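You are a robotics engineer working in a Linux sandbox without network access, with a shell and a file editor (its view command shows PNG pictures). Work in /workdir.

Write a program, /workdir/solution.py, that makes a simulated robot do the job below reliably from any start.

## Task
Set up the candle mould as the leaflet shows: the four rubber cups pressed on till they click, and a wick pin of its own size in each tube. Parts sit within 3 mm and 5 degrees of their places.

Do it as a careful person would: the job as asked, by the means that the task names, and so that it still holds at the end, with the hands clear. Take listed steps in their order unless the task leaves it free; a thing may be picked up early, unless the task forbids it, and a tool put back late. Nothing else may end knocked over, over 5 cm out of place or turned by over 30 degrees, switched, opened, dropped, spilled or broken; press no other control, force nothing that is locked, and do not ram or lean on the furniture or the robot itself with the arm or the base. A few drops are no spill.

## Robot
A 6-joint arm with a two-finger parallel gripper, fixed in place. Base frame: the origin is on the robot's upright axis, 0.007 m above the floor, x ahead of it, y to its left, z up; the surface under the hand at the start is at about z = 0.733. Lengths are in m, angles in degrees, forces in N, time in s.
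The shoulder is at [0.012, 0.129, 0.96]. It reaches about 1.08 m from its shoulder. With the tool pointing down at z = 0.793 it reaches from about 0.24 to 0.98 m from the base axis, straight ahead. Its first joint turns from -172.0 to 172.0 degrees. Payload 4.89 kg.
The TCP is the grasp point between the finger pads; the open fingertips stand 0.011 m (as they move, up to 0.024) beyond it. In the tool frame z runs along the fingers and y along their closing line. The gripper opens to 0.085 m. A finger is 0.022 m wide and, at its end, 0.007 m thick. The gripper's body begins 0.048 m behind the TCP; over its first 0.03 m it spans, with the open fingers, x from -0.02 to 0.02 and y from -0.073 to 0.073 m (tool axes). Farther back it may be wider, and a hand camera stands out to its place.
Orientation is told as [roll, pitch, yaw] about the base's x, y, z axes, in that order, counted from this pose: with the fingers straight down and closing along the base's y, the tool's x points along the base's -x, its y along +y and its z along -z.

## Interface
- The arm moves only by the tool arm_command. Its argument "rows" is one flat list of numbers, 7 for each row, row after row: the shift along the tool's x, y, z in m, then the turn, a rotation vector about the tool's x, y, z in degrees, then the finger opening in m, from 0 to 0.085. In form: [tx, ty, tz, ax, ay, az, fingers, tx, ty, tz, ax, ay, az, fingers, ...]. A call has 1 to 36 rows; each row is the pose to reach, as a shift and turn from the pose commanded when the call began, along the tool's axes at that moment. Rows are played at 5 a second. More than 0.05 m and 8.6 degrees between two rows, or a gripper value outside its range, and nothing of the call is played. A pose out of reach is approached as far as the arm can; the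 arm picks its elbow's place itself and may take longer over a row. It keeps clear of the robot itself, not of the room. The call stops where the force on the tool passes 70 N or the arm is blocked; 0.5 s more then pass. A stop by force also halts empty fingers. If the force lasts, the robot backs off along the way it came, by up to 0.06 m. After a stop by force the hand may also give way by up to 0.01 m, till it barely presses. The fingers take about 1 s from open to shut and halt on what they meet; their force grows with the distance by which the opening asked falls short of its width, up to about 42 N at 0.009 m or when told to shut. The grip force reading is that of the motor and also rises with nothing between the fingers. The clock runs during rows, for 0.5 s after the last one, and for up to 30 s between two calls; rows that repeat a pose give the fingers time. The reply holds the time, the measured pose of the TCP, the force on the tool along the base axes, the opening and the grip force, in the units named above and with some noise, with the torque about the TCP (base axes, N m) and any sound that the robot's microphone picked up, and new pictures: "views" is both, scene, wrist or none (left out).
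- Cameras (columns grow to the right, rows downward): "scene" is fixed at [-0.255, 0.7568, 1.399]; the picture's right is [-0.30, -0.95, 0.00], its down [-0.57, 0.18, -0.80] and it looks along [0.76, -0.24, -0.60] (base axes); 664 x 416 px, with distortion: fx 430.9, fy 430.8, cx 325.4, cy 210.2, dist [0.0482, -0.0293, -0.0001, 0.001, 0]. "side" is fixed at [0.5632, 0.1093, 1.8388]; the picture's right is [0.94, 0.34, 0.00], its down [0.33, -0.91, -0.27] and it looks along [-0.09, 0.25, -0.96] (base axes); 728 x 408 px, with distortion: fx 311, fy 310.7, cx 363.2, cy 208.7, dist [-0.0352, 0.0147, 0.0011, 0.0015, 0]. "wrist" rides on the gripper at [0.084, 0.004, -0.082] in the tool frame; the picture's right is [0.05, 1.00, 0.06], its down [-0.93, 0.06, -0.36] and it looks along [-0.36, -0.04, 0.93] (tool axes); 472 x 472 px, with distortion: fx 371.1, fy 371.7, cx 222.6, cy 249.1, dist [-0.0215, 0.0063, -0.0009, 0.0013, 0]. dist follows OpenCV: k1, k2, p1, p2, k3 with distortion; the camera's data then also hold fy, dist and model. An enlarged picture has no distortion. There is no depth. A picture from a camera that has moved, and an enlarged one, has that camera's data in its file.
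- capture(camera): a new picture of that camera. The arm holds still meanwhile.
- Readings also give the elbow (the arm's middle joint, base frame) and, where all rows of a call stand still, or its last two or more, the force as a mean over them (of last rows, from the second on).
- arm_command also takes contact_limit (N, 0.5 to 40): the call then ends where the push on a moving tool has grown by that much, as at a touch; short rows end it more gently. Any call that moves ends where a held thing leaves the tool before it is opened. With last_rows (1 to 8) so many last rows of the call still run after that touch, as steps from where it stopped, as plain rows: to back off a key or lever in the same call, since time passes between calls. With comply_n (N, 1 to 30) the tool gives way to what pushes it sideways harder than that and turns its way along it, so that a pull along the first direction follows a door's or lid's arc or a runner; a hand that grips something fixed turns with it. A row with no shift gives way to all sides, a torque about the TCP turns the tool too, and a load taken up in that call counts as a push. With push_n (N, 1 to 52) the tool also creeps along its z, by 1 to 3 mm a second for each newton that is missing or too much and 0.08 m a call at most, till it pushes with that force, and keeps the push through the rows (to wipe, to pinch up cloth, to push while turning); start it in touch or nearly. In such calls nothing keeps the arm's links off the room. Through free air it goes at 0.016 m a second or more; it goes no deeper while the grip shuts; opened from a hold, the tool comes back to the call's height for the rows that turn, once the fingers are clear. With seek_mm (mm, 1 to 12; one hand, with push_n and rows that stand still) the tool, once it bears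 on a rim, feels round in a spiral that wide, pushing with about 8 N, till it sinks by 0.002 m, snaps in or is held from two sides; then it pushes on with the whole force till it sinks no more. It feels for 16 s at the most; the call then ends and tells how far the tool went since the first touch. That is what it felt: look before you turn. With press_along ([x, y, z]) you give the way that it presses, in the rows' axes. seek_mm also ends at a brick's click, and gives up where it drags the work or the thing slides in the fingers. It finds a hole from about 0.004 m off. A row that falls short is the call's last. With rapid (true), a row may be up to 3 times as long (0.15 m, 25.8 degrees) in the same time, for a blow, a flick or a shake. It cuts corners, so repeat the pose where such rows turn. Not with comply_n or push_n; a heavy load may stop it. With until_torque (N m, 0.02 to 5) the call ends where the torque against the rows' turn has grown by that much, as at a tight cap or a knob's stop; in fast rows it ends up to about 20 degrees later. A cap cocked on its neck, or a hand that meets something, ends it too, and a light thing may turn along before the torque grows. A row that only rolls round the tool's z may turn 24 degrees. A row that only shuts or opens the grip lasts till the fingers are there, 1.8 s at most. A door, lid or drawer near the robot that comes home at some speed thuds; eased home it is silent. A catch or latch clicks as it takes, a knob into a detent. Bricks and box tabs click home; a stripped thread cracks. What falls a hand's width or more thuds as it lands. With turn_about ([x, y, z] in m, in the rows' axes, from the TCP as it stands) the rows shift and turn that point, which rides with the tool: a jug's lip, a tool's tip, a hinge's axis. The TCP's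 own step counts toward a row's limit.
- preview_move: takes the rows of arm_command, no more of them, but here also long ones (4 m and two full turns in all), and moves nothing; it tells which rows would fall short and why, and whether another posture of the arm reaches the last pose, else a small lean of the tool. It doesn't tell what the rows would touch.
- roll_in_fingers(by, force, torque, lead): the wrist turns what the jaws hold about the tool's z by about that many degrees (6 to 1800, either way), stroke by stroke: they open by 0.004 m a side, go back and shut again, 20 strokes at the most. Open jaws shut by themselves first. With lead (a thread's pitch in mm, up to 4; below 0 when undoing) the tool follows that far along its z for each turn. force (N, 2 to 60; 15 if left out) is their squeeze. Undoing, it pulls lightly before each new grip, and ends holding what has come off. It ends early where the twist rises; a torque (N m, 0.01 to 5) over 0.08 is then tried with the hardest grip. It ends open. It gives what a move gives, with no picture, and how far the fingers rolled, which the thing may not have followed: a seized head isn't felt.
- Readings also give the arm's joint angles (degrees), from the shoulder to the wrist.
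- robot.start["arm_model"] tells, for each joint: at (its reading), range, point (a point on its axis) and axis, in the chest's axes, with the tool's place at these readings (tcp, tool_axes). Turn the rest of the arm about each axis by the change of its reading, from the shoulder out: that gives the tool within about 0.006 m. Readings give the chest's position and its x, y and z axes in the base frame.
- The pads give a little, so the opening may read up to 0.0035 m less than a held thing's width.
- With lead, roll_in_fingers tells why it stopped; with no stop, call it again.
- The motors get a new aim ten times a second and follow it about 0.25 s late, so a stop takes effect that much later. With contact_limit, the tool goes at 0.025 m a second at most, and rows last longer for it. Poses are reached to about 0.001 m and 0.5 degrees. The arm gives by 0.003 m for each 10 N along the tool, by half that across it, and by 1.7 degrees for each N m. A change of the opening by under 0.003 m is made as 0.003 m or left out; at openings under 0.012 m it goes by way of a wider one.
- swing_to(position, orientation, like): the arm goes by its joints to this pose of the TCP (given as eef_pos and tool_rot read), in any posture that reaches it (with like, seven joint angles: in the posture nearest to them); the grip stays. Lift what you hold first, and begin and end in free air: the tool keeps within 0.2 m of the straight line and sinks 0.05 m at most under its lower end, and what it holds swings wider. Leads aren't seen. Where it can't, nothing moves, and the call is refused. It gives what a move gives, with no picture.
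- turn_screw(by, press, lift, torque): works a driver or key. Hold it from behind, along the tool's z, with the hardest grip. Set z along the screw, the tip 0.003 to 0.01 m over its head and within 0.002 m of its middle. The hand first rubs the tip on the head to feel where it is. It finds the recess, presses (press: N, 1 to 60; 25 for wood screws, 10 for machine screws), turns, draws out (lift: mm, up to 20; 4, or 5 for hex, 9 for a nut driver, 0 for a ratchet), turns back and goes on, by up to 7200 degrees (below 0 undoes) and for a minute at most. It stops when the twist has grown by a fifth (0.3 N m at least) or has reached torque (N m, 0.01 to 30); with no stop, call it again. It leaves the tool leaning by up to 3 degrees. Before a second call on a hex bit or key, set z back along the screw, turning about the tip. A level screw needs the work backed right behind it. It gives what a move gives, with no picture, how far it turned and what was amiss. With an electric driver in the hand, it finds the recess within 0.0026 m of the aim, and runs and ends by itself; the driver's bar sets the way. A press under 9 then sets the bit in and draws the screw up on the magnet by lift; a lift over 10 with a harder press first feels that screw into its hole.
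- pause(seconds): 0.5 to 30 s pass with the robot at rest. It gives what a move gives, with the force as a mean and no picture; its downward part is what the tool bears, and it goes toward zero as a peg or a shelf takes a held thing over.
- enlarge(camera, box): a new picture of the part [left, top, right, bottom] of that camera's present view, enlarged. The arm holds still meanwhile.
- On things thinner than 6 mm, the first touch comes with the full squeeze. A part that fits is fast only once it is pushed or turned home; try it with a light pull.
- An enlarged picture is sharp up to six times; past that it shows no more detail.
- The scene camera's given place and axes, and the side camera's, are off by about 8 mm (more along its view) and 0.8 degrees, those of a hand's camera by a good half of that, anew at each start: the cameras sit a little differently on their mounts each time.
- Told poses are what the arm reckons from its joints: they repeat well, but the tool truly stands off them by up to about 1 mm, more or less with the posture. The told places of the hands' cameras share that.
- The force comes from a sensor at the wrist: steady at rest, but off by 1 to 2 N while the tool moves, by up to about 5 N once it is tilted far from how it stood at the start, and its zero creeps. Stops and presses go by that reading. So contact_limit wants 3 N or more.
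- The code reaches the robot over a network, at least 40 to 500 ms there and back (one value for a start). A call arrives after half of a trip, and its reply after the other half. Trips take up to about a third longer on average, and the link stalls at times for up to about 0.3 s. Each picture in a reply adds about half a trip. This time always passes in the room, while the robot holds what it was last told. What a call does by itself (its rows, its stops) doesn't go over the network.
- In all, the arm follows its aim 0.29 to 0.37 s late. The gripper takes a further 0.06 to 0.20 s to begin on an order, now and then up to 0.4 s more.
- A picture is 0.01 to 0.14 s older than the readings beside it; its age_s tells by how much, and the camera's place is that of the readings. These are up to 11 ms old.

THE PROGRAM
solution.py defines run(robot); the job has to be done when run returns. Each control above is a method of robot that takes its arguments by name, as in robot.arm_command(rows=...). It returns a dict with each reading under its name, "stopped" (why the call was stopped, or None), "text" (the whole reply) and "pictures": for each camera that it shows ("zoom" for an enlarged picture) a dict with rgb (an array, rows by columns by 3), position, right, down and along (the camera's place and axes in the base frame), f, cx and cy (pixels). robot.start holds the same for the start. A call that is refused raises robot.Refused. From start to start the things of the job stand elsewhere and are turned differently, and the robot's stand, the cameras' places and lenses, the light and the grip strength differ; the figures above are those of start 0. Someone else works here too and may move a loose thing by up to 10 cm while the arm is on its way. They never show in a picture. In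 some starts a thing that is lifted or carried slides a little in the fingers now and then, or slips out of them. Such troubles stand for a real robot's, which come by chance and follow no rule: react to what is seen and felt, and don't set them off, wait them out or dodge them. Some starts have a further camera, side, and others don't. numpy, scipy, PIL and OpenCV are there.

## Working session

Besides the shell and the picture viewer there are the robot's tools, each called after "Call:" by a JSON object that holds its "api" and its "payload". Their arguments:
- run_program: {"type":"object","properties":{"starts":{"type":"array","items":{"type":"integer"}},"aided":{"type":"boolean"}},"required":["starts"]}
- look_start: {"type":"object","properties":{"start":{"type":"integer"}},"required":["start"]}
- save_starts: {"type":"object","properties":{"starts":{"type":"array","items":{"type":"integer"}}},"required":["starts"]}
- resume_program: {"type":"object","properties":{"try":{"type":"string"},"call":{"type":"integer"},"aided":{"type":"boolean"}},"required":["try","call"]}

Start 0 reads:
time_s: 0.0
eef_pos: [0.5343, 0.3191, 1.0197]
tool_rot: [0.0, -0.1, 0.0]
force: [0.0, 0.0, 0.0]
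wrist_torque: [0.0, 0.0, 0.0]
grip_width: 0.0853
gripper_force: 0.0
joint angles: [20.4, 11.0, 0.0, 96.2, 107.3, 90.0, 20.4]
elbow: [0.1329, 0.0352, 1.3769]
chest position: [0.0, 0.0002, 0.9599]
chest axes: [[1.0, 0.0, 0.0], [0.0, 1.0, 0.0], [0.0, 0.0, 1.0]]
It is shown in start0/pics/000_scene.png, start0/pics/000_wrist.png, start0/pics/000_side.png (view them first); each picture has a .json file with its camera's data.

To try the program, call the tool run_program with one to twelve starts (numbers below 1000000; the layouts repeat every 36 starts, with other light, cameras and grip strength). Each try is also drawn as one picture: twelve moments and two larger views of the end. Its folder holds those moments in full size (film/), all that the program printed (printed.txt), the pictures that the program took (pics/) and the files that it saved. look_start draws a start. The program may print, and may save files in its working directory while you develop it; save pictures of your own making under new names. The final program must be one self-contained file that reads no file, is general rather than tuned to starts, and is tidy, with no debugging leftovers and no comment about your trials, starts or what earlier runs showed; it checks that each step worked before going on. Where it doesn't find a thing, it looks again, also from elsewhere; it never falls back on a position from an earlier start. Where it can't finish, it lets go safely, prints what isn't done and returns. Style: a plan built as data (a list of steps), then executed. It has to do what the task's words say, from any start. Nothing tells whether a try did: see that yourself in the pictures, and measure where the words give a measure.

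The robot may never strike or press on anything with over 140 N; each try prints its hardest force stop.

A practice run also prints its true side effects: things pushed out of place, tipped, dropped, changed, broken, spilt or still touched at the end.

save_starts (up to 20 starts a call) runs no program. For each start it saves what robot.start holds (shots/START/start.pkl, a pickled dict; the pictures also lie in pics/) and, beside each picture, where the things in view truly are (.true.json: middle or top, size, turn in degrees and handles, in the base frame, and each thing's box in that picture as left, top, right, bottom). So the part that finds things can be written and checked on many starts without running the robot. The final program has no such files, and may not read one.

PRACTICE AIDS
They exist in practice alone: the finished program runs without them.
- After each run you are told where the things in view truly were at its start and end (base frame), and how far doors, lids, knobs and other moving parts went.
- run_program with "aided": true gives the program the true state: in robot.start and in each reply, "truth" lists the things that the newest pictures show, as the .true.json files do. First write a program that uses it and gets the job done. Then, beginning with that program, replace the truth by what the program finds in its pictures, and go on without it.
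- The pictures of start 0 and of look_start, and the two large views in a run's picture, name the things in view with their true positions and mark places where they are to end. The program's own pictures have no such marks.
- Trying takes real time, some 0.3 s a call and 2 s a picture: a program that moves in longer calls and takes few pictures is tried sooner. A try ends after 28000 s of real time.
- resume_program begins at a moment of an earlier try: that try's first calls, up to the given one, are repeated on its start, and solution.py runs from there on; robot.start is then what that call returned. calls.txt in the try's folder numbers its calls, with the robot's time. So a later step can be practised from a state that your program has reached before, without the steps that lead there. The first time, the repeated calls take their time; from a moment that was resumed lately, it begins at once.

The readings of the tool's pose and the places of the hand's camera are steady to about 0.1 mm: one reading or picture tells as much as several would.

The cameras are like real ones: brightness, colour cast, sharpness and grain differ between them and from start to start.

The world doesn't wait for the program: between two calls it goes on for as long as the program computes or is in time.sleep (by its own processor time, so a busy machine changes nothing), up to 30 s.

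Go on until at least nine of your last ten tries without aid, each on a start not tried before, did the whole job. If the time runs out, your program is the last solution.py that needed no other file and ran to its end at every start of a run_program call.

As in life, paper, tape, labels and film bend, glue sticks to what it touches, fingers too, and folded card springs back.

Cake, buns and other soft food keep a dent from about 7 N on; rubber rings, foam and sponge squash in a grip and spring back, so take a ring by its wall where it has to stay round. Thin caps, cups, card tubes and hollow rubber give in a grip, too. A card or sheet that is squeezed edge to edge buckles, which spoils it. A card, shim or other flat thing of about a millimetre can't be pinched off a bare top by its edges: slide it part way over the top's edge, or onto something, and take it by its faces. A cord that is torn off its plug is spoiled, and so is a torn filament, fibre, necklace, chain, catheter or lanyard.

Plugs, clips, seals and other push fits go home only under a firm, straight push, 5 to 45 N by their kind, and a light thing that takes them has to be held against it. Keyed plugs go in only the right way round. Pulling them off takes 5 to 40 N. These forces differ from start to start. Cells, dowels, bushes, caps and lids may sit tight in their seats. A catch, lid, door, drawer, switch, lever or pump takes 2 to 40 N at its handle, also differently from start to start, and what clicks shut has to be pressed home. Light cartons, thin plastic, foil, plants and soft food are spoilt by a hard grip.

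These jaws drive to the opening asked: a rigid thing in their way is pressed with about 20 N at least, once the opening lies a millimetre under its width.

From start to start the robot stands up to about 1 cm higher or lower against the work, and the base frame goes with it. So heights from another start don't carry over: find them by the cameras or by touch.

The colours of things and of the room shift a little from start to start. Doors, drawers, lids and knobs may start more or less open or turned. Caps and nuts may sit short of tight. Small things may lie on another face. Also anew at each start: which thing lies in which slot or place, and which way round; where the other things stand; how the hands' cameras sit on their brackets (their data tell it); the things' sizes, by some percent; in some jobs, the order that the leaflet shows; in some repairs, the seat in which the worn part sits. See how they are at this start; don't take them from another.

```bash
cd /workdir; ls -laR . | head -50; cat start0/pics/*.json
```

```text
.:
total 16
drwxr-xr-x  4 agent agent 4096 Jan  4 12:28 .
drwxr-xr-x 22 root  root  4096 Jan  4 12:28 ..
drwxr-xr-x  2 agent agent 4096 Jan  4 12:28 pics
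drwxr-xr-x  3 agent agent 4096 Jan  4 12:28 start0

./pics:
total 8
drwxr-xr-x 2 agent agent 4096 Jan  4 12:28 .
drwxr-xr-x 4 agent agent 4096 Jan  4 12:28 ..

./start0:
total 12
drwxr-xr-x 3 agent agent 4096 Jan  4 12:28 .
drwxr-xr-x 4 agent agent 4096 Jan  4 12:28 ..
drwxr-xr-x 2 agent agent 4096 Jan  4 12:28 pics

./start0/pics:
total 1140
drwxr-xr-x 2 agent agent   4096 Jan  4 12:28 .
drwxr-xr-x 3 agent agent   4096 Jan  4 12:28 ..
-rw-r--r-- 1 agent agent    273 Jan  1  1970 000_scene.json
-rw-r--r-- 1 agent agent 409641 Jan  1  1970 000_scene.png
-rw-r--r-- 1 agent agent    274 Jan  1  1970 000_side.json
-rw-r--r-- 1 agent agent 426368 Jan  1  1970 000_side.png
-rw-r--r-- 1 agent agent    278 Jan  1  1970 000_wrist.json
-rw-r--r-- 1 agent agent 300496 Jan  1  1970 000_wrist.png
{"position": [-0.255, 0.7568, 1.399], "right": [-0.3009, -0.9537, 0.0], "down": [-0.5748, 0.1813, -0.798], "along": [0.761, -0.2401, -0.6027], "f": 430.9, "cx": 325.4, "cy": 210.2, "fy": 430.8, "dist": [0.0482, -0.0293, -0.0001, 0.001, 0], "model": "radial", "age_s": 0.11}{"position": [0.5632, 0.1093, 1.8388], "right": [0.9413, 0.3376, 0.0], "down": [0.3251, -0.9066, -0.269], "along": [-0.0908, 0.2532, -0.9631], "f": 311.0, "cx": 363.2, "cy": 208.7, "fy": 310.7, "dist": [-0.0352, 0.0147, 0.0011, 0.0015, 0], "model": "radial", "age_s": 0.089}{"position": [0.4501, 0.3219, 1.0997], "right": [-0.0466, 0.9972, -0.0581], "down": [0.9305, 0.0644, 0.3606], "along": [0.3633, -0.0372, -0.9309], "f": 371.1, "cx": 222.6, "cy": 249.1, "fy": 371.7, "dist": [-0.0215, 0.0063, -0.0009, 0.0013, 0], "model": "radial", "age_s": 0.02}
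```

View /workdir/start0/pics/000_scene.png

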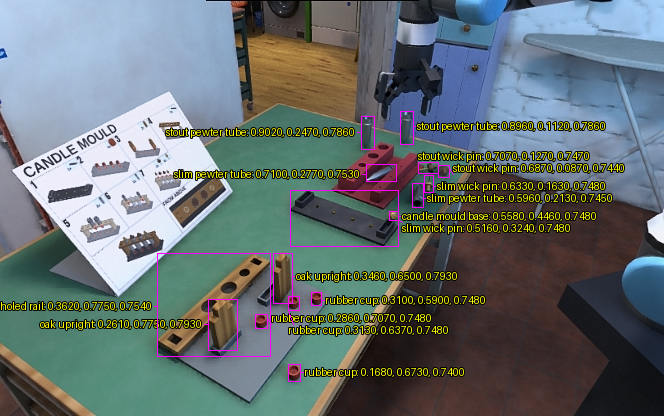

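View /workdir/start0/pics/000_wrist.png

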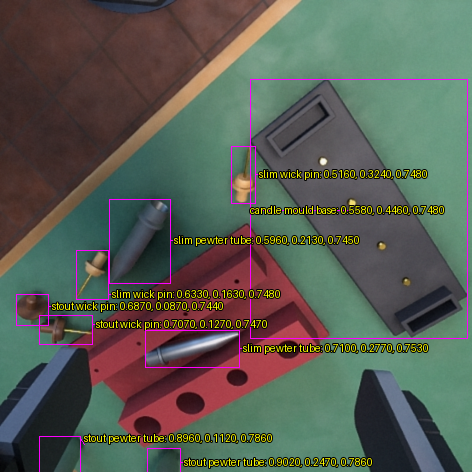

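View /workdir/start0/pics/000_side.png

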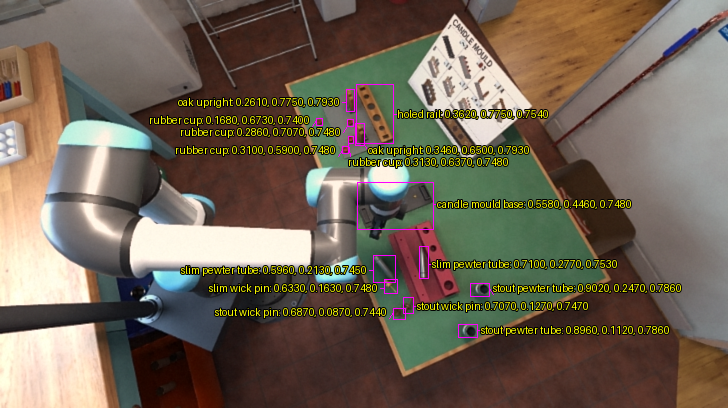

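Call:
{"api": "save_starts", "payload": {"starts": [0,1,2,3,4,5,6,7,8,9,10,11,12,13,14,15,16,17,18,19]}}

```text
shots/0: start.pkl, pics/000_scene.true.json, pics/000_wrist.true.json, pics/000_side.true.json
shots/1: start.pkl, pics/000_scene.true.json, pics/000_wrist.true.json, pics/000_side.true.json
shots/2: start.pkl, pics/000_scene.true.json, pics/000_wrist.true.json, pics/000_side.true.json
shots/3: start.pkl, pics/000_scene.true.json, pics/000_wrist.true.json, pics/000_side.true.json
shots/4: start.pkl, pics/000_scene.true.json, pics/000_wrist.true.json, pics/000_side.true.json
shots/5: start.pkl, pics/000_scene.true.json, pics/000_wrist.true.json, pics/000_side.true.json
shots/6: start.pkl, pics/000_scene.true.json, pics/000_wrist.true.json, pics/000_side.true.json
shots/7: start.pkl, pics/000_scene.true.json, pics/000_wrist.true.json, pics/000_side.true.json
shots/8: start.pkl, pics/000_scene.true.json, pics/000_wrist.true.json, pics/000_side.true.json
shots/9: start.pkl, pics/000_scene.true.json, pics/000_wrist.true.json, pics/000_side.true.json
shots/10: start.pkl, pics/000_scene.true.json, pics/000_wrist.true.json, pics/000_side.true.json
shots/11: start.pkl, pics/000_scene.true.json, pics/000_wrist.true.json, pics/000_side.true.json
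shots/12: start.pkl, pics/000_scene.true.json, pics/000_wrist.true.json, pics/000_side.true.json
shots/13: start.pkl, pics/000_scene.true.json, pics/000_wrist.true.json, pics/000_side.true.json
shots/14: start.pkl, pics/000_scene.true.json, pics/000_wrist.true.json, pics/000_side.true.json
shots/15: start.pkl, pics/000_scene.true.json, pics/000_wrist.true.json, pics/000_side.true.json
shots/16: start.pkl, pics/000_scene.true.json, pics/000_wrist.true.json, pics/000_side.true.json
shots/17: start.pkl, pics/000_scene.true.json, pics/000_wrist.true.json, pics/000_side.true.json
shots/18: start.pkl, pics/000_scene.true.json, pics/000_wrist.true.json, pics/000_side.true.json
shots/19: start.pkl, pics/000_scene.true.json, pics/000_wrist.true.json, pics/000_side.true.json
```

```bash
cd /workdir; ls -R shots | head -30; nproc; free -g; python3 -c "import sys; print(sys.version)"; pip list 2>/dev/null; which gcc g++ cc
```

```text
shots:
0
1
10
11
12
13
14
15
16
17
18
19
2
3
4
5
6
7
8
9

shots/0:
pics
start.pkl

shots/0/pics:
000_scene.json
000_scene.png
000_scene.true.json
2
               total        used        free      shared  buff/cache   available
Mem:               3           0           3           0           0           3
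Swap:              0           0           0
3.13.15 (main, Aug  5 2026, 12:25:43) [GCC 15.3.0]which: no gcc in (/usr/local/sbin:/usr/local/bin:/usr/sbin:/usr/bin:/sbin:/bin)
which: no g++ in (/usr/local/sbin:/usr/local/bin:/usr/sbin:/usr/bin:/sbin:/bin)
which: no cc in (/usr/local/sbin:/usr/local/bin:/usr/sbin:/usr/bin:/sbin:/bin)
```

```bash
cd /workdir; cat shots/0/pics/000_scene.true.json; echo; cat shots/0/pics/000_wrist.true.json; python3 -c "
import pickle,numpy,scipy,cv2,PIL
print(numpy.__version__,scipy.__version__,cv2.__version__,PIL.__version__)
d=pickle.load(open('shots/0/start.pkl','rb'))
for k,v in d.items():
    if k=='pictures':
        for c,p in v.items():
            print(c,{a:(b.shape if a=='rgb' else b) for a,b in p.items()})
    else: print(k,repr(v))
"; python3 -c "help('modules')" 2>/dev/null | tail -80
```

```text
{"time_s": 0.0, "things": [{"name": "candle mould base", "centre": [0.558, 0.446, 0.748], "size": [0.268, 0.086, 0.031], "yaw": -139.0, "tilt": 0, "foot_top_z": [0.733, 0.763], "box": [290, 190, 398, 246]}, {"name": "oak upright", "centre": [0.261, 0.775, 0.793], "size": [0.048, 0.013, 0.105], "yaw": 132.0, "tilt": 0, "foot_top_z": [0.74, 0.846], "box": [208, 299, 237, 350]}, {"name": "oak upright", "centre": [0.346, 0.65, 0.793], "size": [0.048, 0.013, 0.105], "yaw": 139.0, "tilt": 0, "foot_top_z": [0.74, 0.846], "box": [273, 253, 292, 303]}, {"name": "holed rail", "centre": [0.362, 0.775, 0.754], "size": [0.268, 0.05, 0.012], "yaw": -48.0, "tilt": 0, "foot_top_z": [0.748, 0.76], "box": [157, 253, 270, 356]}, {"name": "slim pewter tube", "centre": [0.596, 0.213, 0.745], "size": [0.029, 0.029, 0.107], "yaw": 55.0, "tilt": 86, "foot_top_z": [0.721, 0.769], "box": [412, 183, 423, 207]}, {"name": "slim wick pin", "centre": [0.516, 0.324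, 0.748], "size": [0.023, 0.023, 0.058], "yaw": -100.0, "tilt": 110, "foot_top_z": [0.725, 0.77], "box": [389, 211, 398, 220]}, {"name": "stout pewter tube", "centre": [0.896, 0.112, 0.786], "size": [0.038, 0.038, 0.107], "yaw": 151.0, "tilt": 0, "foot_top_z": [0.733, 0.84], "box": [400, 111, 413, 144]}, {"name": "stout wick pin", "centre": [0.687, 0.087, 0.744], "size": [0.033, 0.033, 0.058], "yaw": 6.0, "tilt": 68, "foot_top_z": [0.716, 0.773], "box": [438, 165, 449, 177]}, {"name": "stout pewter tube", "centre": [0.902, 0.247, 0.786], "size": [0.038, 0.038, 0.107], "yaw": 150.0, "tilt": 0, "foot_top_z": [0.733, 0.84], "box": [361, 116, 374, 149]}, {"name": "stout wick pin", "centre": [0.707, 0.127, 0.747], "size": [0.033, 0.033, 0.058], "yaw": 172.0, "tilt": 79, "foot_top_z": [0.723, 0.771], "box": [418, 162, 438, 173]}, {"name": "slim pewter tube", "centre": [0.71, 0.277, 0.753], "size": [0.029, 0.029, 0.107], "yaw": 20.0, "tilt": 86, "foot_top_z": [0.732, 0.773], "box": [366, 164, 396, 181]}, {"name": "slim wick pin", "centre": [0.633, 0.163, 0.748], "size": [0.023, 0.023, 0.058], "yaw": -116.0, "tilt": 110, "foot_top_z": [0.725, 0.77], "box": [424, 175, 433, 192]}, {"name": "rubber cup", "centre": [0.168, 0.673, 0.74], "size": [0.021, 0.021, 0.015], "yaw": -38.0, "tilt": 0, "foot_top_z": [0.733, 0.748], "box": [288, 364, 300, 381]}, {"name": "rubber cup", "centre": [0.286, 0.707, 0.748], "size": [0.021, 0.021, 0.015], "yaw": -5.0, "tilt": 0, "foot_top_z": [0.74, 0.756], "box": [255, 314, 267, 328]}, {"name": "rubber cup", "centre": [0.313, 0.637, 0.748], "size": [0.021, 0.021, 0.015], "yaw": 64.0, "tilt": 0, "foot_top_z": [0.74, 0.756], "box": [288, 296, 299, 310]}, {"name": "rubber cup", "centre": [0.31, 0.59, 0.748], "size": [0.021, 0.021, 0.015], "yaw": 156.0, "tilt":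 0, "foot_top_z": [0.74, 0.756], "box": [311, 292, 321, 305]}]}
{"time_s": 0.0, "things": [{"name": "candle mould base", "centre": [0.558, 0.446, 0.748], "size": [0.268, 0.086, 0.031], "yaw": -139.0, "tilt": 0, "foot_top_z": [0.733, 0.763], "box": [250, 79, 467, 338]}, {"name": "oak upright", "centre": [0.261, 0.775, 0.793], "size": [0.048, 0.013, 0.105], "yaw": 132.0, "tilt": 0, "foot_top_z": [0.74, 0.846]}, {"name": "oak upright", "centre": [0.346, 0.65, 0.793], "size": [0.048, 0.013, 0.105], "yaw": 139.0, "tilt": 0, "foot_top_z": [0.74, 0.846]}, {"name": "holed rail", "centre": [0.362, 0.775, 0.754], "size": [0.268, 0.05, 0.012], "yaw": -48.0, "tilt": 0, "foot_top_z": [0.748, 0.76]}, {"name": "slim pewter tube", "centre": [0.596, 0.213, 0.745], "size": [0.029, 0.029, 0.107], "yaw": 55.0, "tilt": 86, "foot_top_z": [0.721, 0.769], "box": [109, 199, 170, 283]}, {"name": "slim wick pin", "centre": [0.516, 0.324, 0.748], "size": [0.023, 0.023, 0.058], "yaw": -100.0, "tilt": 110, "foot_top_z": [0.725, 0.77], "box": [231, 146, 255, 203]}, {"name": "stout pewter tube", "centre": [0.896, 0.112, 0.786], "size": [0.038, 0.038, 0.107], "yaw": 151.0, "tilt": 0, "foot_top_z": [0.733, 0.84], "box": [39, 436, 80, 499]}, {"name": "stout wick pin", "centre": [0.687, 0.087, 0.744], "size": [0.033, 0.033, 0.058], "yaw": 6.0, "tilt": 68, "foot_top_z": [0.716, 0.773], "box": [16, 294, 48, 325]}, {"name": "stout pewter tube", "centre": [0.902, 0.247, 0.786], "size": [0.038, 0.038, 0.107], "yaw": 150.0, "tilt": 0, "foot_top_z": [0.733, 0.84], "box": [147, 448, 180, 500]}, {"name": "stout wick pin", "centre": [0.707, 0.127, 0.747], "size": [0.033, 0.033, 0.058], "yaw": 172.0, "tilt": 79, "foot_top_z": [0.723, 0.771], "box": [39, 315, 92, 344]}, {"name": "slim pewter tube", "centre": [0.71, 0.277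, 0.753], "size": [0.029, 0.029, 0.107], "yaw": 20.0, "tilt": 86, "foot_top_z": [0.732, 0.773], "box": [145, 330, 239, 367]}, {"name": "slim wick pin", "centre": [0.633, 0.163, 0.748], "size": [0.023, 0.023, 0.058], "yaw": -116.0, "tilt": 110, "foot_top_z": [0.725, 0.77], "box": [76, 250, 108, 299]}, {"name": "rubber cup", "centre": [0.168, 0.673, 0.74], "size": [0.021, 0.021, 0.015], "yaw": -38.0, "tilt": 0, "foot_top_z": [0.733, 0.748]}, {"name": "rubber cup", "centre": [0.286, 0.707, 0.748], "size": [0.021, 0.021, 0.015], "yaw": -5.0, "tilt": 0, "foot_top_z": [0.74, 0.756]}, {"name": "rubber cup", "centre": [0.313, 0.637, 0.748], "size": [0.021, 0.021, 0.015], "yaw": 64.0, "tilt": 0, "foot_top_z": [0.74, 0.756]}, {"name": "rubber cup", "centre": [0.31, 0.59, 0.748], "size": [0.021, 0.021, 0.015], "yaw": 156.0, "tilt": 0, "foot_top_z": [0.74, 0.756]}]}2.3.5 1.16.1 4.12.0 12.3.0
stopped None
text 'time_s: 0.0\neef_pos: [0.5343, 0.3191, 1.0197]\ntool_rot: [0.0, -0.1, 0.0]\nforce: [0.0, 0.0, 0.0]\nwrist_torque: [0.0, 0.0, 0.0]\ngrip_width: 0.0853\ngripper_force: 0.0\njoint angles: [20.4, 11.0, 0.0, 96.2, 107.3, 90.0, 20.4]\nelbow: [0.1329, 0.0352, 1.3769]\nchest position: [0.0, 0.0002, 0.9599]\nchest axes: [[1.0, 0.0, 0.0], [0.0, 1.0, 0.0], [0.0, 0.0, 1.0]]'
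time_s 0.0
eef_pos [0.5343, 0.3191, 1.0197]
tool_rot [0.0, -0.1, 0.0]
force [0.0, 0.0, 0.0]
wrist_torque [0.0, 0.0, 0.0]
grip_width 0.0853
gripper_force 0.0
joint angles [20.4, 11.0, 0.0, 96.2, 107.3, 90.0, 20.4]
elbow [0.1329, 0.0352, 1.3769]
chest position [0.0, 0.0002, 0.9599]
chest axes [[1.0, 0.0, 0.0], [0.0, 1.0, 0.0], [0.0, 0.0, 1.0]]
scene {'position': array([-0.255 ,  0.7568,  1.399 ]), 'right': array([-0.3009, -0.9537,  0.    ]), 'down': array([-0.5748,  0.1813, -0.798 ]), 'along': array([ 0.761 , -0.2401, -0.6027]), 'f': 430.9, 'cx': 325.4, 'cy': 210.2, 'fy': 430.8, 'dist': array([ 0.0482, -0.0293, -0.0001,  0.001 ,  0.    ]), 'model': 'radial', 'age_s': 0.11, 'rgb': (416, 664, 3)}
wrist {'position': array([0.4501, 0.3219, 1.0997]), 'right': array([-0.0466,  0.9972, -0.0581]), 'down': array([0.9305, 0.0644, 0.3606]), 'along': array([ 0.3633, -0.0372, -0.9309]), 'f': 371.1, 'cx': 222.6, 'cy': 249.1, 'fy': 371.7, 'dist': array([-0.0215,  0.0063, -0.0009,  0.0013,  0.    ]), 'model': 'radial', 'age_s': 0.02, 'rgb': (472, 472, 3)}
side {'position': array([0.5632, 0.1093, 1.8388]), 'right': array([0.9413, 0.3376, 0.    ]), 'down': array([ 0.3251, -0.9066, -0.269 ]), 'along': array([-0.0908,  0.2532, -0.9631]), 'f': 311.0, 'cx': 363.2, 'cy': 208.7, 'fy': 310.7, 'dist': array([-0.0352,  0.0147,  0.0011,  0.0015,  0.    ]), 'model': 'radial', 'age_s': 0.089, 'rgb': (408, 728, 3)}
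arm_model {'at': [20.4, 10.97, 0.0, 96.22, 107.27, 90.04, 20.36], 'range': [[-170.0, 170.0], [-95.0, 112.0], [0.0, 0.0], [2.0, 164.0], [-66.0, 273.0], [-170.0, 170.0], [-175.0, 175.0]], 'point': [[0.06, 0.0, 0.0], [0.0119, 0.1293, 0.0], [0.0119, 0.1293, 0.0], [0.1334, 0.0348, 0.4172], [0.4844, 0.1653, 0.3014], [0.4401, 0.2843, 0.3014], [0.534, 0.3192, 0.2016]], 'axis': [[0.0, 0.0, 1.0], [-0.3486, 0.9373, 0.0], [0.0, 0.0, 0.0], [-0.3486, 0.9373, 0.0], [0.3486, -0.9373, 0.0], [-0.9373, -0.3486, -0.0015], [0.0016, -0.0002, -1.0]], 'slides': [False, False, False, False, False, False, False], 'tcp': [0.5342, 0.3191, 0.0595], 'tool_axes': [[-1.0, -0.0007, -0.0016], [-0.0007, 1.0, -0.0002], [0.0016, -0.0002, -1.0]]}
__future__          _string             fileinput           resource
__hello__           _strptime           fnmatch             rlcompleter
__phello__          _struct             fractions           robot_link
_abc                _suggestions        fsspec              runpy
_aix_support        _symtable           ftplib              sched
_android_support    _sysconfig          functools           scipy
_apple_support      _sysconfigdata__linux_x86_64-linux-gnu gc                  secrets
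_ast                _testbuffer         genericpath         select
_asyncio            _testcapi           getopt              selectors
_bisect             _testclinic         getpass             shelve
_blake2             _testclinic_limited gettext             shlex
_bz2                _testexternalinspection glfw                shutil
_codecs             _testimportmultiple glob                signal
_codecs_cn          _testinternalcapi   graphlib            site
_codecs_hk          _testlimitedcapi    grp                 smtplib
_codecs_iso2022     _testmultiphase     gzip                socket
_codecs_jp          _testsinglephase    hashlib             socketserver
_codecs_kr          _thread             heapq               sqlite3
_codecs_tw          _threading_local    hmac                sre_compile
_collections        _tokenize           html                sre_constants
_collections_abc    _tracemalloc        http                sre_parse
_colorize           _typing             idlelib             ssl
_compat_pickle      _uuid               imaplib             stat
_compression        _warnings           importlib           statistics
_contextvars        _weakref            importlib_resources string
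_csv                _weakrefset         inspect             stringprep
_ctypes             _xxtestfuzz         io                  struct
_ctypes_test        _zoneinfo           ipaddress           subprocess
_curses             abc                 itertools           symtable
_curses_panel       absl                json                sys
_datetime           antigravity         keyword             sysconfig
_dbm                argparse            linecache           syslog
_decimal            array               locale              tabnanny
_elementtree        ast                 logging             tarfile
_functools          asyncio             lzma                tempfile
_gdbm               atexit              mailbox             termios
_hashlib            base64              marshal             test
_heapq              bdb                 math                textwrap
_imp                binascii            mimetypes           this
_interpchannels     bisect              mmap                threading
_interpqueues       builtins            modulefinder        time
_interpreters       bz2                 mujoco              timeit
_io                 cProfile            multiprocessing     tkinter
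_ios_support        calendar            netrc               token
_json               cmath               ntpath              tokenize
_locale             cmd                 nturl2path          tomllib
_lsprof             code                numbers             trace
_lzma               codecs              numpy               traceback
_markupbase         codeop              opcode              tracemalloc
_md5                collections         operator            tty
_multibytecodec     colorsys            optparse            turtle
_multiprocessing    compileall          os                  turtledemo
_opcode             concurrent          pathlib             types
_opcode_metadata    configparser        pdb                 typing
_operator           contextlib          pickle              typing_extensions
_osx_support        contextvars         pickletools         unicodedata
_pickle             copy                pkgutil             unittest
_posixshmem         copyreg             platform            urllib
_posixsubprocess    csv                 plistlib            uuid
_py_abc             ctypes              poplib              venv
_pydatetime         curses              posix               warnings
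_pydecimal          cv2                 posixpath           wave
_pyio               dataclasses         pprint              weakref
_pylong             datetime            profile             webbrowser
_pyrepl             dbm                 pstats              wsgiref
_queue              decimal             pty                 xml
_random             difflib             pwd                 xmlrpc
_sha1               dis                 py_compile          xxlimited
_sha2               doctest             pyclbr              xxlimited_35
_sha3               email               pydoc               xxsubtype
_signal             encodings           pydoc_data          zipapp
_sitebuiltins       ensurepip           pyexpat             zipfile
_socket             enum                queue               zipimport
_sqlite3            errno               quopri              zipp
_sre                etils               random              zlib
_ssl                faulthandler        re                  zoneinfo

Enter any module name to get more help.  Or, type "modules spam" to search
for modules whose name or summary contain the string "spam".
```

Call:
{"api": "save_starts", "payload": {"starts": [20,21,22,23,24,25,26,27,28,29,30,31,32,33,34,35]}}

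```text
shots/20: start.pkl, pics/000_scene.true.json, pics/000_wrist.true.json, pics/000_side.true.json
shots/21: start.pkl, pics/000_scene.true.json, pics/000_wrist.true.json, pics/000_side.true.json
shots/22: start.pkl, pics/000_scene.true.json, pics/000_wrist.true.json, pics/000_side.true.json
shots/23: start.pkl, pics/000_scene.true.json, pics/000_wrist.true.json, pics/000_side.true.json
shots/24: start.pkl, pics/000_scene.true.json, pics/000_wrist.true.json, pics/000_side.true.json
shots/25: start.pkl, pics/000_scene.true.json, pics/000_wrist.true.json, pics/000_side.true.json
shots/26: start.pkl, pics/000_scene.true.json, pics/000_wrist.true.json, pics/000_side.true.json
shots/27: start.pkl, pics/000_scene.true.json, pics/000_wrist.true.json, pics/000_side.true.json
shots/28: start.pkl, pics/000_scene.true.json, pics/000_wrist.true.json, pics/000_side.true.json
shots/29: start.pkl, pics/000_scene.true.json, pics/000_wrist.true.json, pics/000_side.true.json
shots/30: start.pkl, pics/000_scene.true.json, pics/000_wrist.true.json, pics/000_side.true.json
shots/31: start.pkl, pics/000_scene.true.json, pics/000_wrist.true.json, pics/000_side.true.json
shots/32: start.pkl, pics/000_scene.true.json, pics/000_wrist.true.json, pics/000_side.true.json
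shots/33: start.pkl, pics/000_scene.true.json, pics/000_wrist.true.json, pics/000_side.true.json
shots/34: start.pkl, pics/000_scene.true.json, pics/000_wrist.true.json, pics/000_side.true.json
shots/35: start.pkl, pics/000_scene.true.json, pics/000_wrist.true.json, pics/000_side.true.json
```

```bash
cd /workdir; mkdir -p dev v; cat > dev/mont.py <<'E'
import pickle,numpy as np,cv2,sys
for g in range(0,36,6):
    ims=[]
    for s in range(g,g+6):
        d=pickle.load(open(f'shots/{s}/start.pkl','rb'))
        im=d['pictures']['scene']['rgb'][:,:,::-1].copy()
        print(s,{k:p['rgb'].shape for k,p in d['pictures'].items()},d['eef_pos'],d['tool_rot'],d['pictures']['scene']['position'],d['pictures']['wrist']['f'])
        im=cv2.resize(im,(830,520),interpolation=cv2.INTER_CUBIC)
        cv2.putText(im,str(s),(10,30),0,1,(0,255,255),2)
        ims.append(im)
    cv2.imwrite(f'v/m{g}.png',np.vstack([np.hstack(ims[i:i+2]) for i in range(0,6,2)]))
E
python3 dev/mont.py
```

```text
0 {'scene': (416, 664, 3), 'wrist': (472, 472, 3), 'side': (408, 728, 3)} [0.5343, 0.3191, 1.0197] [0.0, -0.1, 0.0] [-0.255   0.7568  1.399 ] 371.1
1 {'scene': (416, 664, 3), 'wrist': (472, 472, 3), 'side': (408, 728, 3)} [0.2013, 0.4329, 1.0206] [0.0, 0.0, -0.1] [-0.0672  1.0263  1.5731] 360.9
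2 {'scene': (416, 664, 3), 'wrist': (472, 472, 3), 'side': (408, 728, 3)} [0.5331, 0.2114, 1.0581] [0.0, 0.1, 0.0] [-0.2241  0.6381  1.401 ] 330.0
3 {'scene': (416, 664, 3), 'wrist': (472, 472, 3), 'side': (408, 728, 3)} [0.2236, 0.5091, 1.0799] [0.0, 0.0, 0.0] [ 0.5916 -0.2967  1.5179] 342.1
4 {'scene': (416, 664, 3), 'wrist': (472, 472, 3), 'side': (408, 728, 3)} [0.1671, 0.5671, 0.9848] [0.0, 0.1, -0.1] [ 0.6016 -0.3748  1.5921] 357.5
5 {'scene': (416, 664, 3), 'wrist': (472, 472, 3), 'side': (408, 728, 3)} [0.5586, 0.0499, 0.9997] [0.0, -0.1, -0.1] [-0.0492  0.6725  1.6509] 341.6
6 {'scene': (416, 664, 3), 'wrist': (472, 472, 3), 'side': (408, 728, 3)} [0.1405, 0.6036, 1.0614] [0.1, 0.0, 0.0] [0.0629 0.714  1.672 ] 335.6
7 {'scene': (416, 664, 3), 'wrist': (472, 472, 3), 'side': (408, 728, 3)} [0.4721, 0.2788, 1.0068] [0.0, 0.0, 0.0] [-0.0426  0.8427  1.6303] 358.8
8 {'scene': (416, 664, 3), 'wrist': (472, 472, 3), 'side': (408, 728, 3)} [0.327, 0.3679, 1.0635] [0.0, 0.0, 0.0] [-0.0402  0.8075  1.6393] 374.8
9 {'scene': (416, 664, 3), 'wrist': (472, 472, 3), 'side': (408, 728, 3)} [0.5374, 0.1592, 1.0753] [0.2, 0.1, 0.1] [-0.1089  0.6731  1.619 ] 366.8
10 {'scene': (416, 664, 3), 'wrist': (472, 472, 3), 'side': (408, 728, 3)} [0.3666, 0.5212, 1.0665] [0.1, 0.0, 0.0] [ 0.5796 -0.2393  1.664 ] 367.1
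11 {'scene': (416, 664, 3), 'wrist': (472, 472, 3), 'side': (408, 728, 3)} [0.4037, 0.3905, 1.0714] [0.0, 0.0, 0.0] [-0.1419  0.9452  1.4809] 349.2
12 {'scene': (416, 664, 3), 'wrist': (472, 472, 3), 'side': (408, 728, 3)} [0.2229, 0.5529, 1.0585] [0.0, 0.0, 0.0] [ 0.7952 -0.5949  1.8289] 327.2
13 {'scene': (416, 664, 3), 'wrist': (472, 472, 3), 'side': (408, 728, 3)} [0.59, 0.2443, 1.0774] [0.0, 0.0, 0.0] [-0.5575  0.4687  1.7012] 325.9
14 {'scene': (416, 664, 3), 'wrist': (472, 472, 3), 'side': (408, 728, 3)} [0.5593, -0.035, 1.0651] [0.0, 0.0, 0.1] [0.5131 0.642  1.686 ] 379.9
15 {'scene': (416, 664, 3), 'wrist': (472, 472, 3), 'side': (408, 728, 3)} [0.055, 0.5924, 1.0802] [-0.1, 0.0, 0.0] [ 0.8428 -0.3667  1.8409] 355.9
16 {'scene': (416, 664, 3), 'wrist': (472, 472, 3), 'side': (408, 728, 3)} [0.2954, 0.4604, 1.0804] [0.0, 0.0, -0.1] [-0.1862  0.9557  1.4474] 318.3
17 {'scene': (416, 664, 3), 'wrist': (472, 472, 3), 'side': (408, 728, 3)} [0.4975, 0.3067, 1.0038] [0.0, 0.0, 0.0] [-0.4797  0.7634  1.7361] 405.6
18 {'scene': (416, 664, 3), 'wrist': (472, 472, 3), 'side': (408, 728, 3)} [0.5843, 0.1552, 1.0362] [0.0, 0.0, 0.0] [-0.3618  0.7826  1.5835] 382.9
19 {'scene': (416, 664, 3), 'wrist': (472, 472, 3), 'side': (408, 728, 3)} [0.6052, 0.0847, 1.0935] [0.0, -0.2, -0.1] [-0.1204  0.4428  1.5824] 330.8
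20 {'scene': (416, 664, 3), 'wrist': (472, 472, 3), 'side': (408, 728, 3)} [0.1678, 0.4429, 1.0287] [0.0, 0.0, 0.0] [0.1405 0.6976 1.732 ] 399.9
21 {'scene': (416, 664, 3), 'wrist': (472, 472, 3), 'side': (408, 728, 3)} [0.0728, 0.5664, 1.0143] [-0.1, 0.0, 0.0] [-0.1573  0.73    1.6144] 360.4
22 {'scene': (416, 664, 3), 'wrist': (472, 472, 3), 'side': (408, 728, 3)} [0.2106, 0.4519, 1.023] [0.0, 0.0, 0.0] [ 1.1272 -0.0892  1.401 ] 377.4
23 {'scene': (416, 664, 3), 'wrist': (472, 472, 3), 'side': (408, 728, 3)} [0.251, 0.4747, 1.043] [0.1, 0.0, 0.0] [-0.117   1.0434  1.4957] 368.1
24 {'scene': (416, 664, 3), 'wrist': (472, 472, 3), 'side': (408, 728, 3)} [0.5528, 0.0907, 1.0169] [0.0, 0.0, 0.0] [-0.3905  0.7231  1.7622] 365.0
25 {'scene': (416, 664, 3), 'wrist': (472, 472, 3), 'side': (408, 728, 3)} [0.132, 0.6172, 1.0225] [0.1, 0.0, -0.1] [-0.1203  1.0407  1.4956] 398.8
26 {'scene': (416, 664, 3), 'wrist': (472, 472, 3), 'side': (408, 728, 3)} [0.6199, -0.0236, 1.0022] [0.0, 0.0, 0.1] [-0.2282  0.6932  1.5174] 324.7
27 {'scene': (416, 664, 3), 'wrist': (472, 472, 3), 'side': (408, 728, 3)} [0.036, 0.5239, 1.0703] [0.0, 0.0, -0.1] [-0.4768  1.0207  1.7855] 401.0
28 {'scene': (416, 664, 3), 'wrist': (472, 472, 3), 'side': (408, 728, 3)} [0.382, 0.4075, 1.0201] [0.1, 0.0, 0.0] [-0.2472  0.3562  1.597 ] 331.1
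29 {'scene': (416, 664, 3), 'wrist': (472, 472, 3), 'side': (408, 728, 3)} [0.1819, 0.5945, 0.997] [0.0, 0.1, -0.1] [-0.4795  0.6495  1.4448] 351.3
30 {'scene': (416, 664, 3), 'wrist': (472, 472, 3), 'side': (408, 728, 3)} [0.2953, 0.3853, 1.001] [0.0, 0.0, 0.1] [-0.2767  1.3068  1.6009] 354.1
31 {'scene': (416, 664, 3), 'wrist': (472, 472, 3), 'side': (408, 728, 3)} [0.5603, 0.0182, 1.0533] [0.0, 0.0, 0.0] [-0.1052  0.8051  1.5945] 396.5
32 {'scene': (416, 664, 3), 'wrist': (472, 472, 3), 'side': (408, 728, 3)} [0.4204, 0.3777, 1.0284] [0.0, 0.0, 0.0] [-0.1511  0.8538  1.6791] 347.9
33 {'scene': (416, 664, 3), 'wrist': (472, 472, 3), 'side': (408, 728, 3)} [0.5359, 0.163, 1.0107] [0.2, 0.1, 0.1] [-0.2549  0.6922  1.4016] 341.5
34 {'scene': (416, 664, 3), 'wrist': (472, 472, 3), 'side': (408, 728, 3)} [0.1395, 0.5025, 1.0494] [0.0, 0.0, 0.0] [-0.1956  0.6494  1.9549] 344.9
35 {'scene': (416, 664, 3), 'wrist': (472, 472, 3), 'side': (408, 728, 3)} [0.5259, -0.2995, 1.0049] [0.0, 0.0, 0.0] [0.0074 0.836  1.8793] 388.9
```

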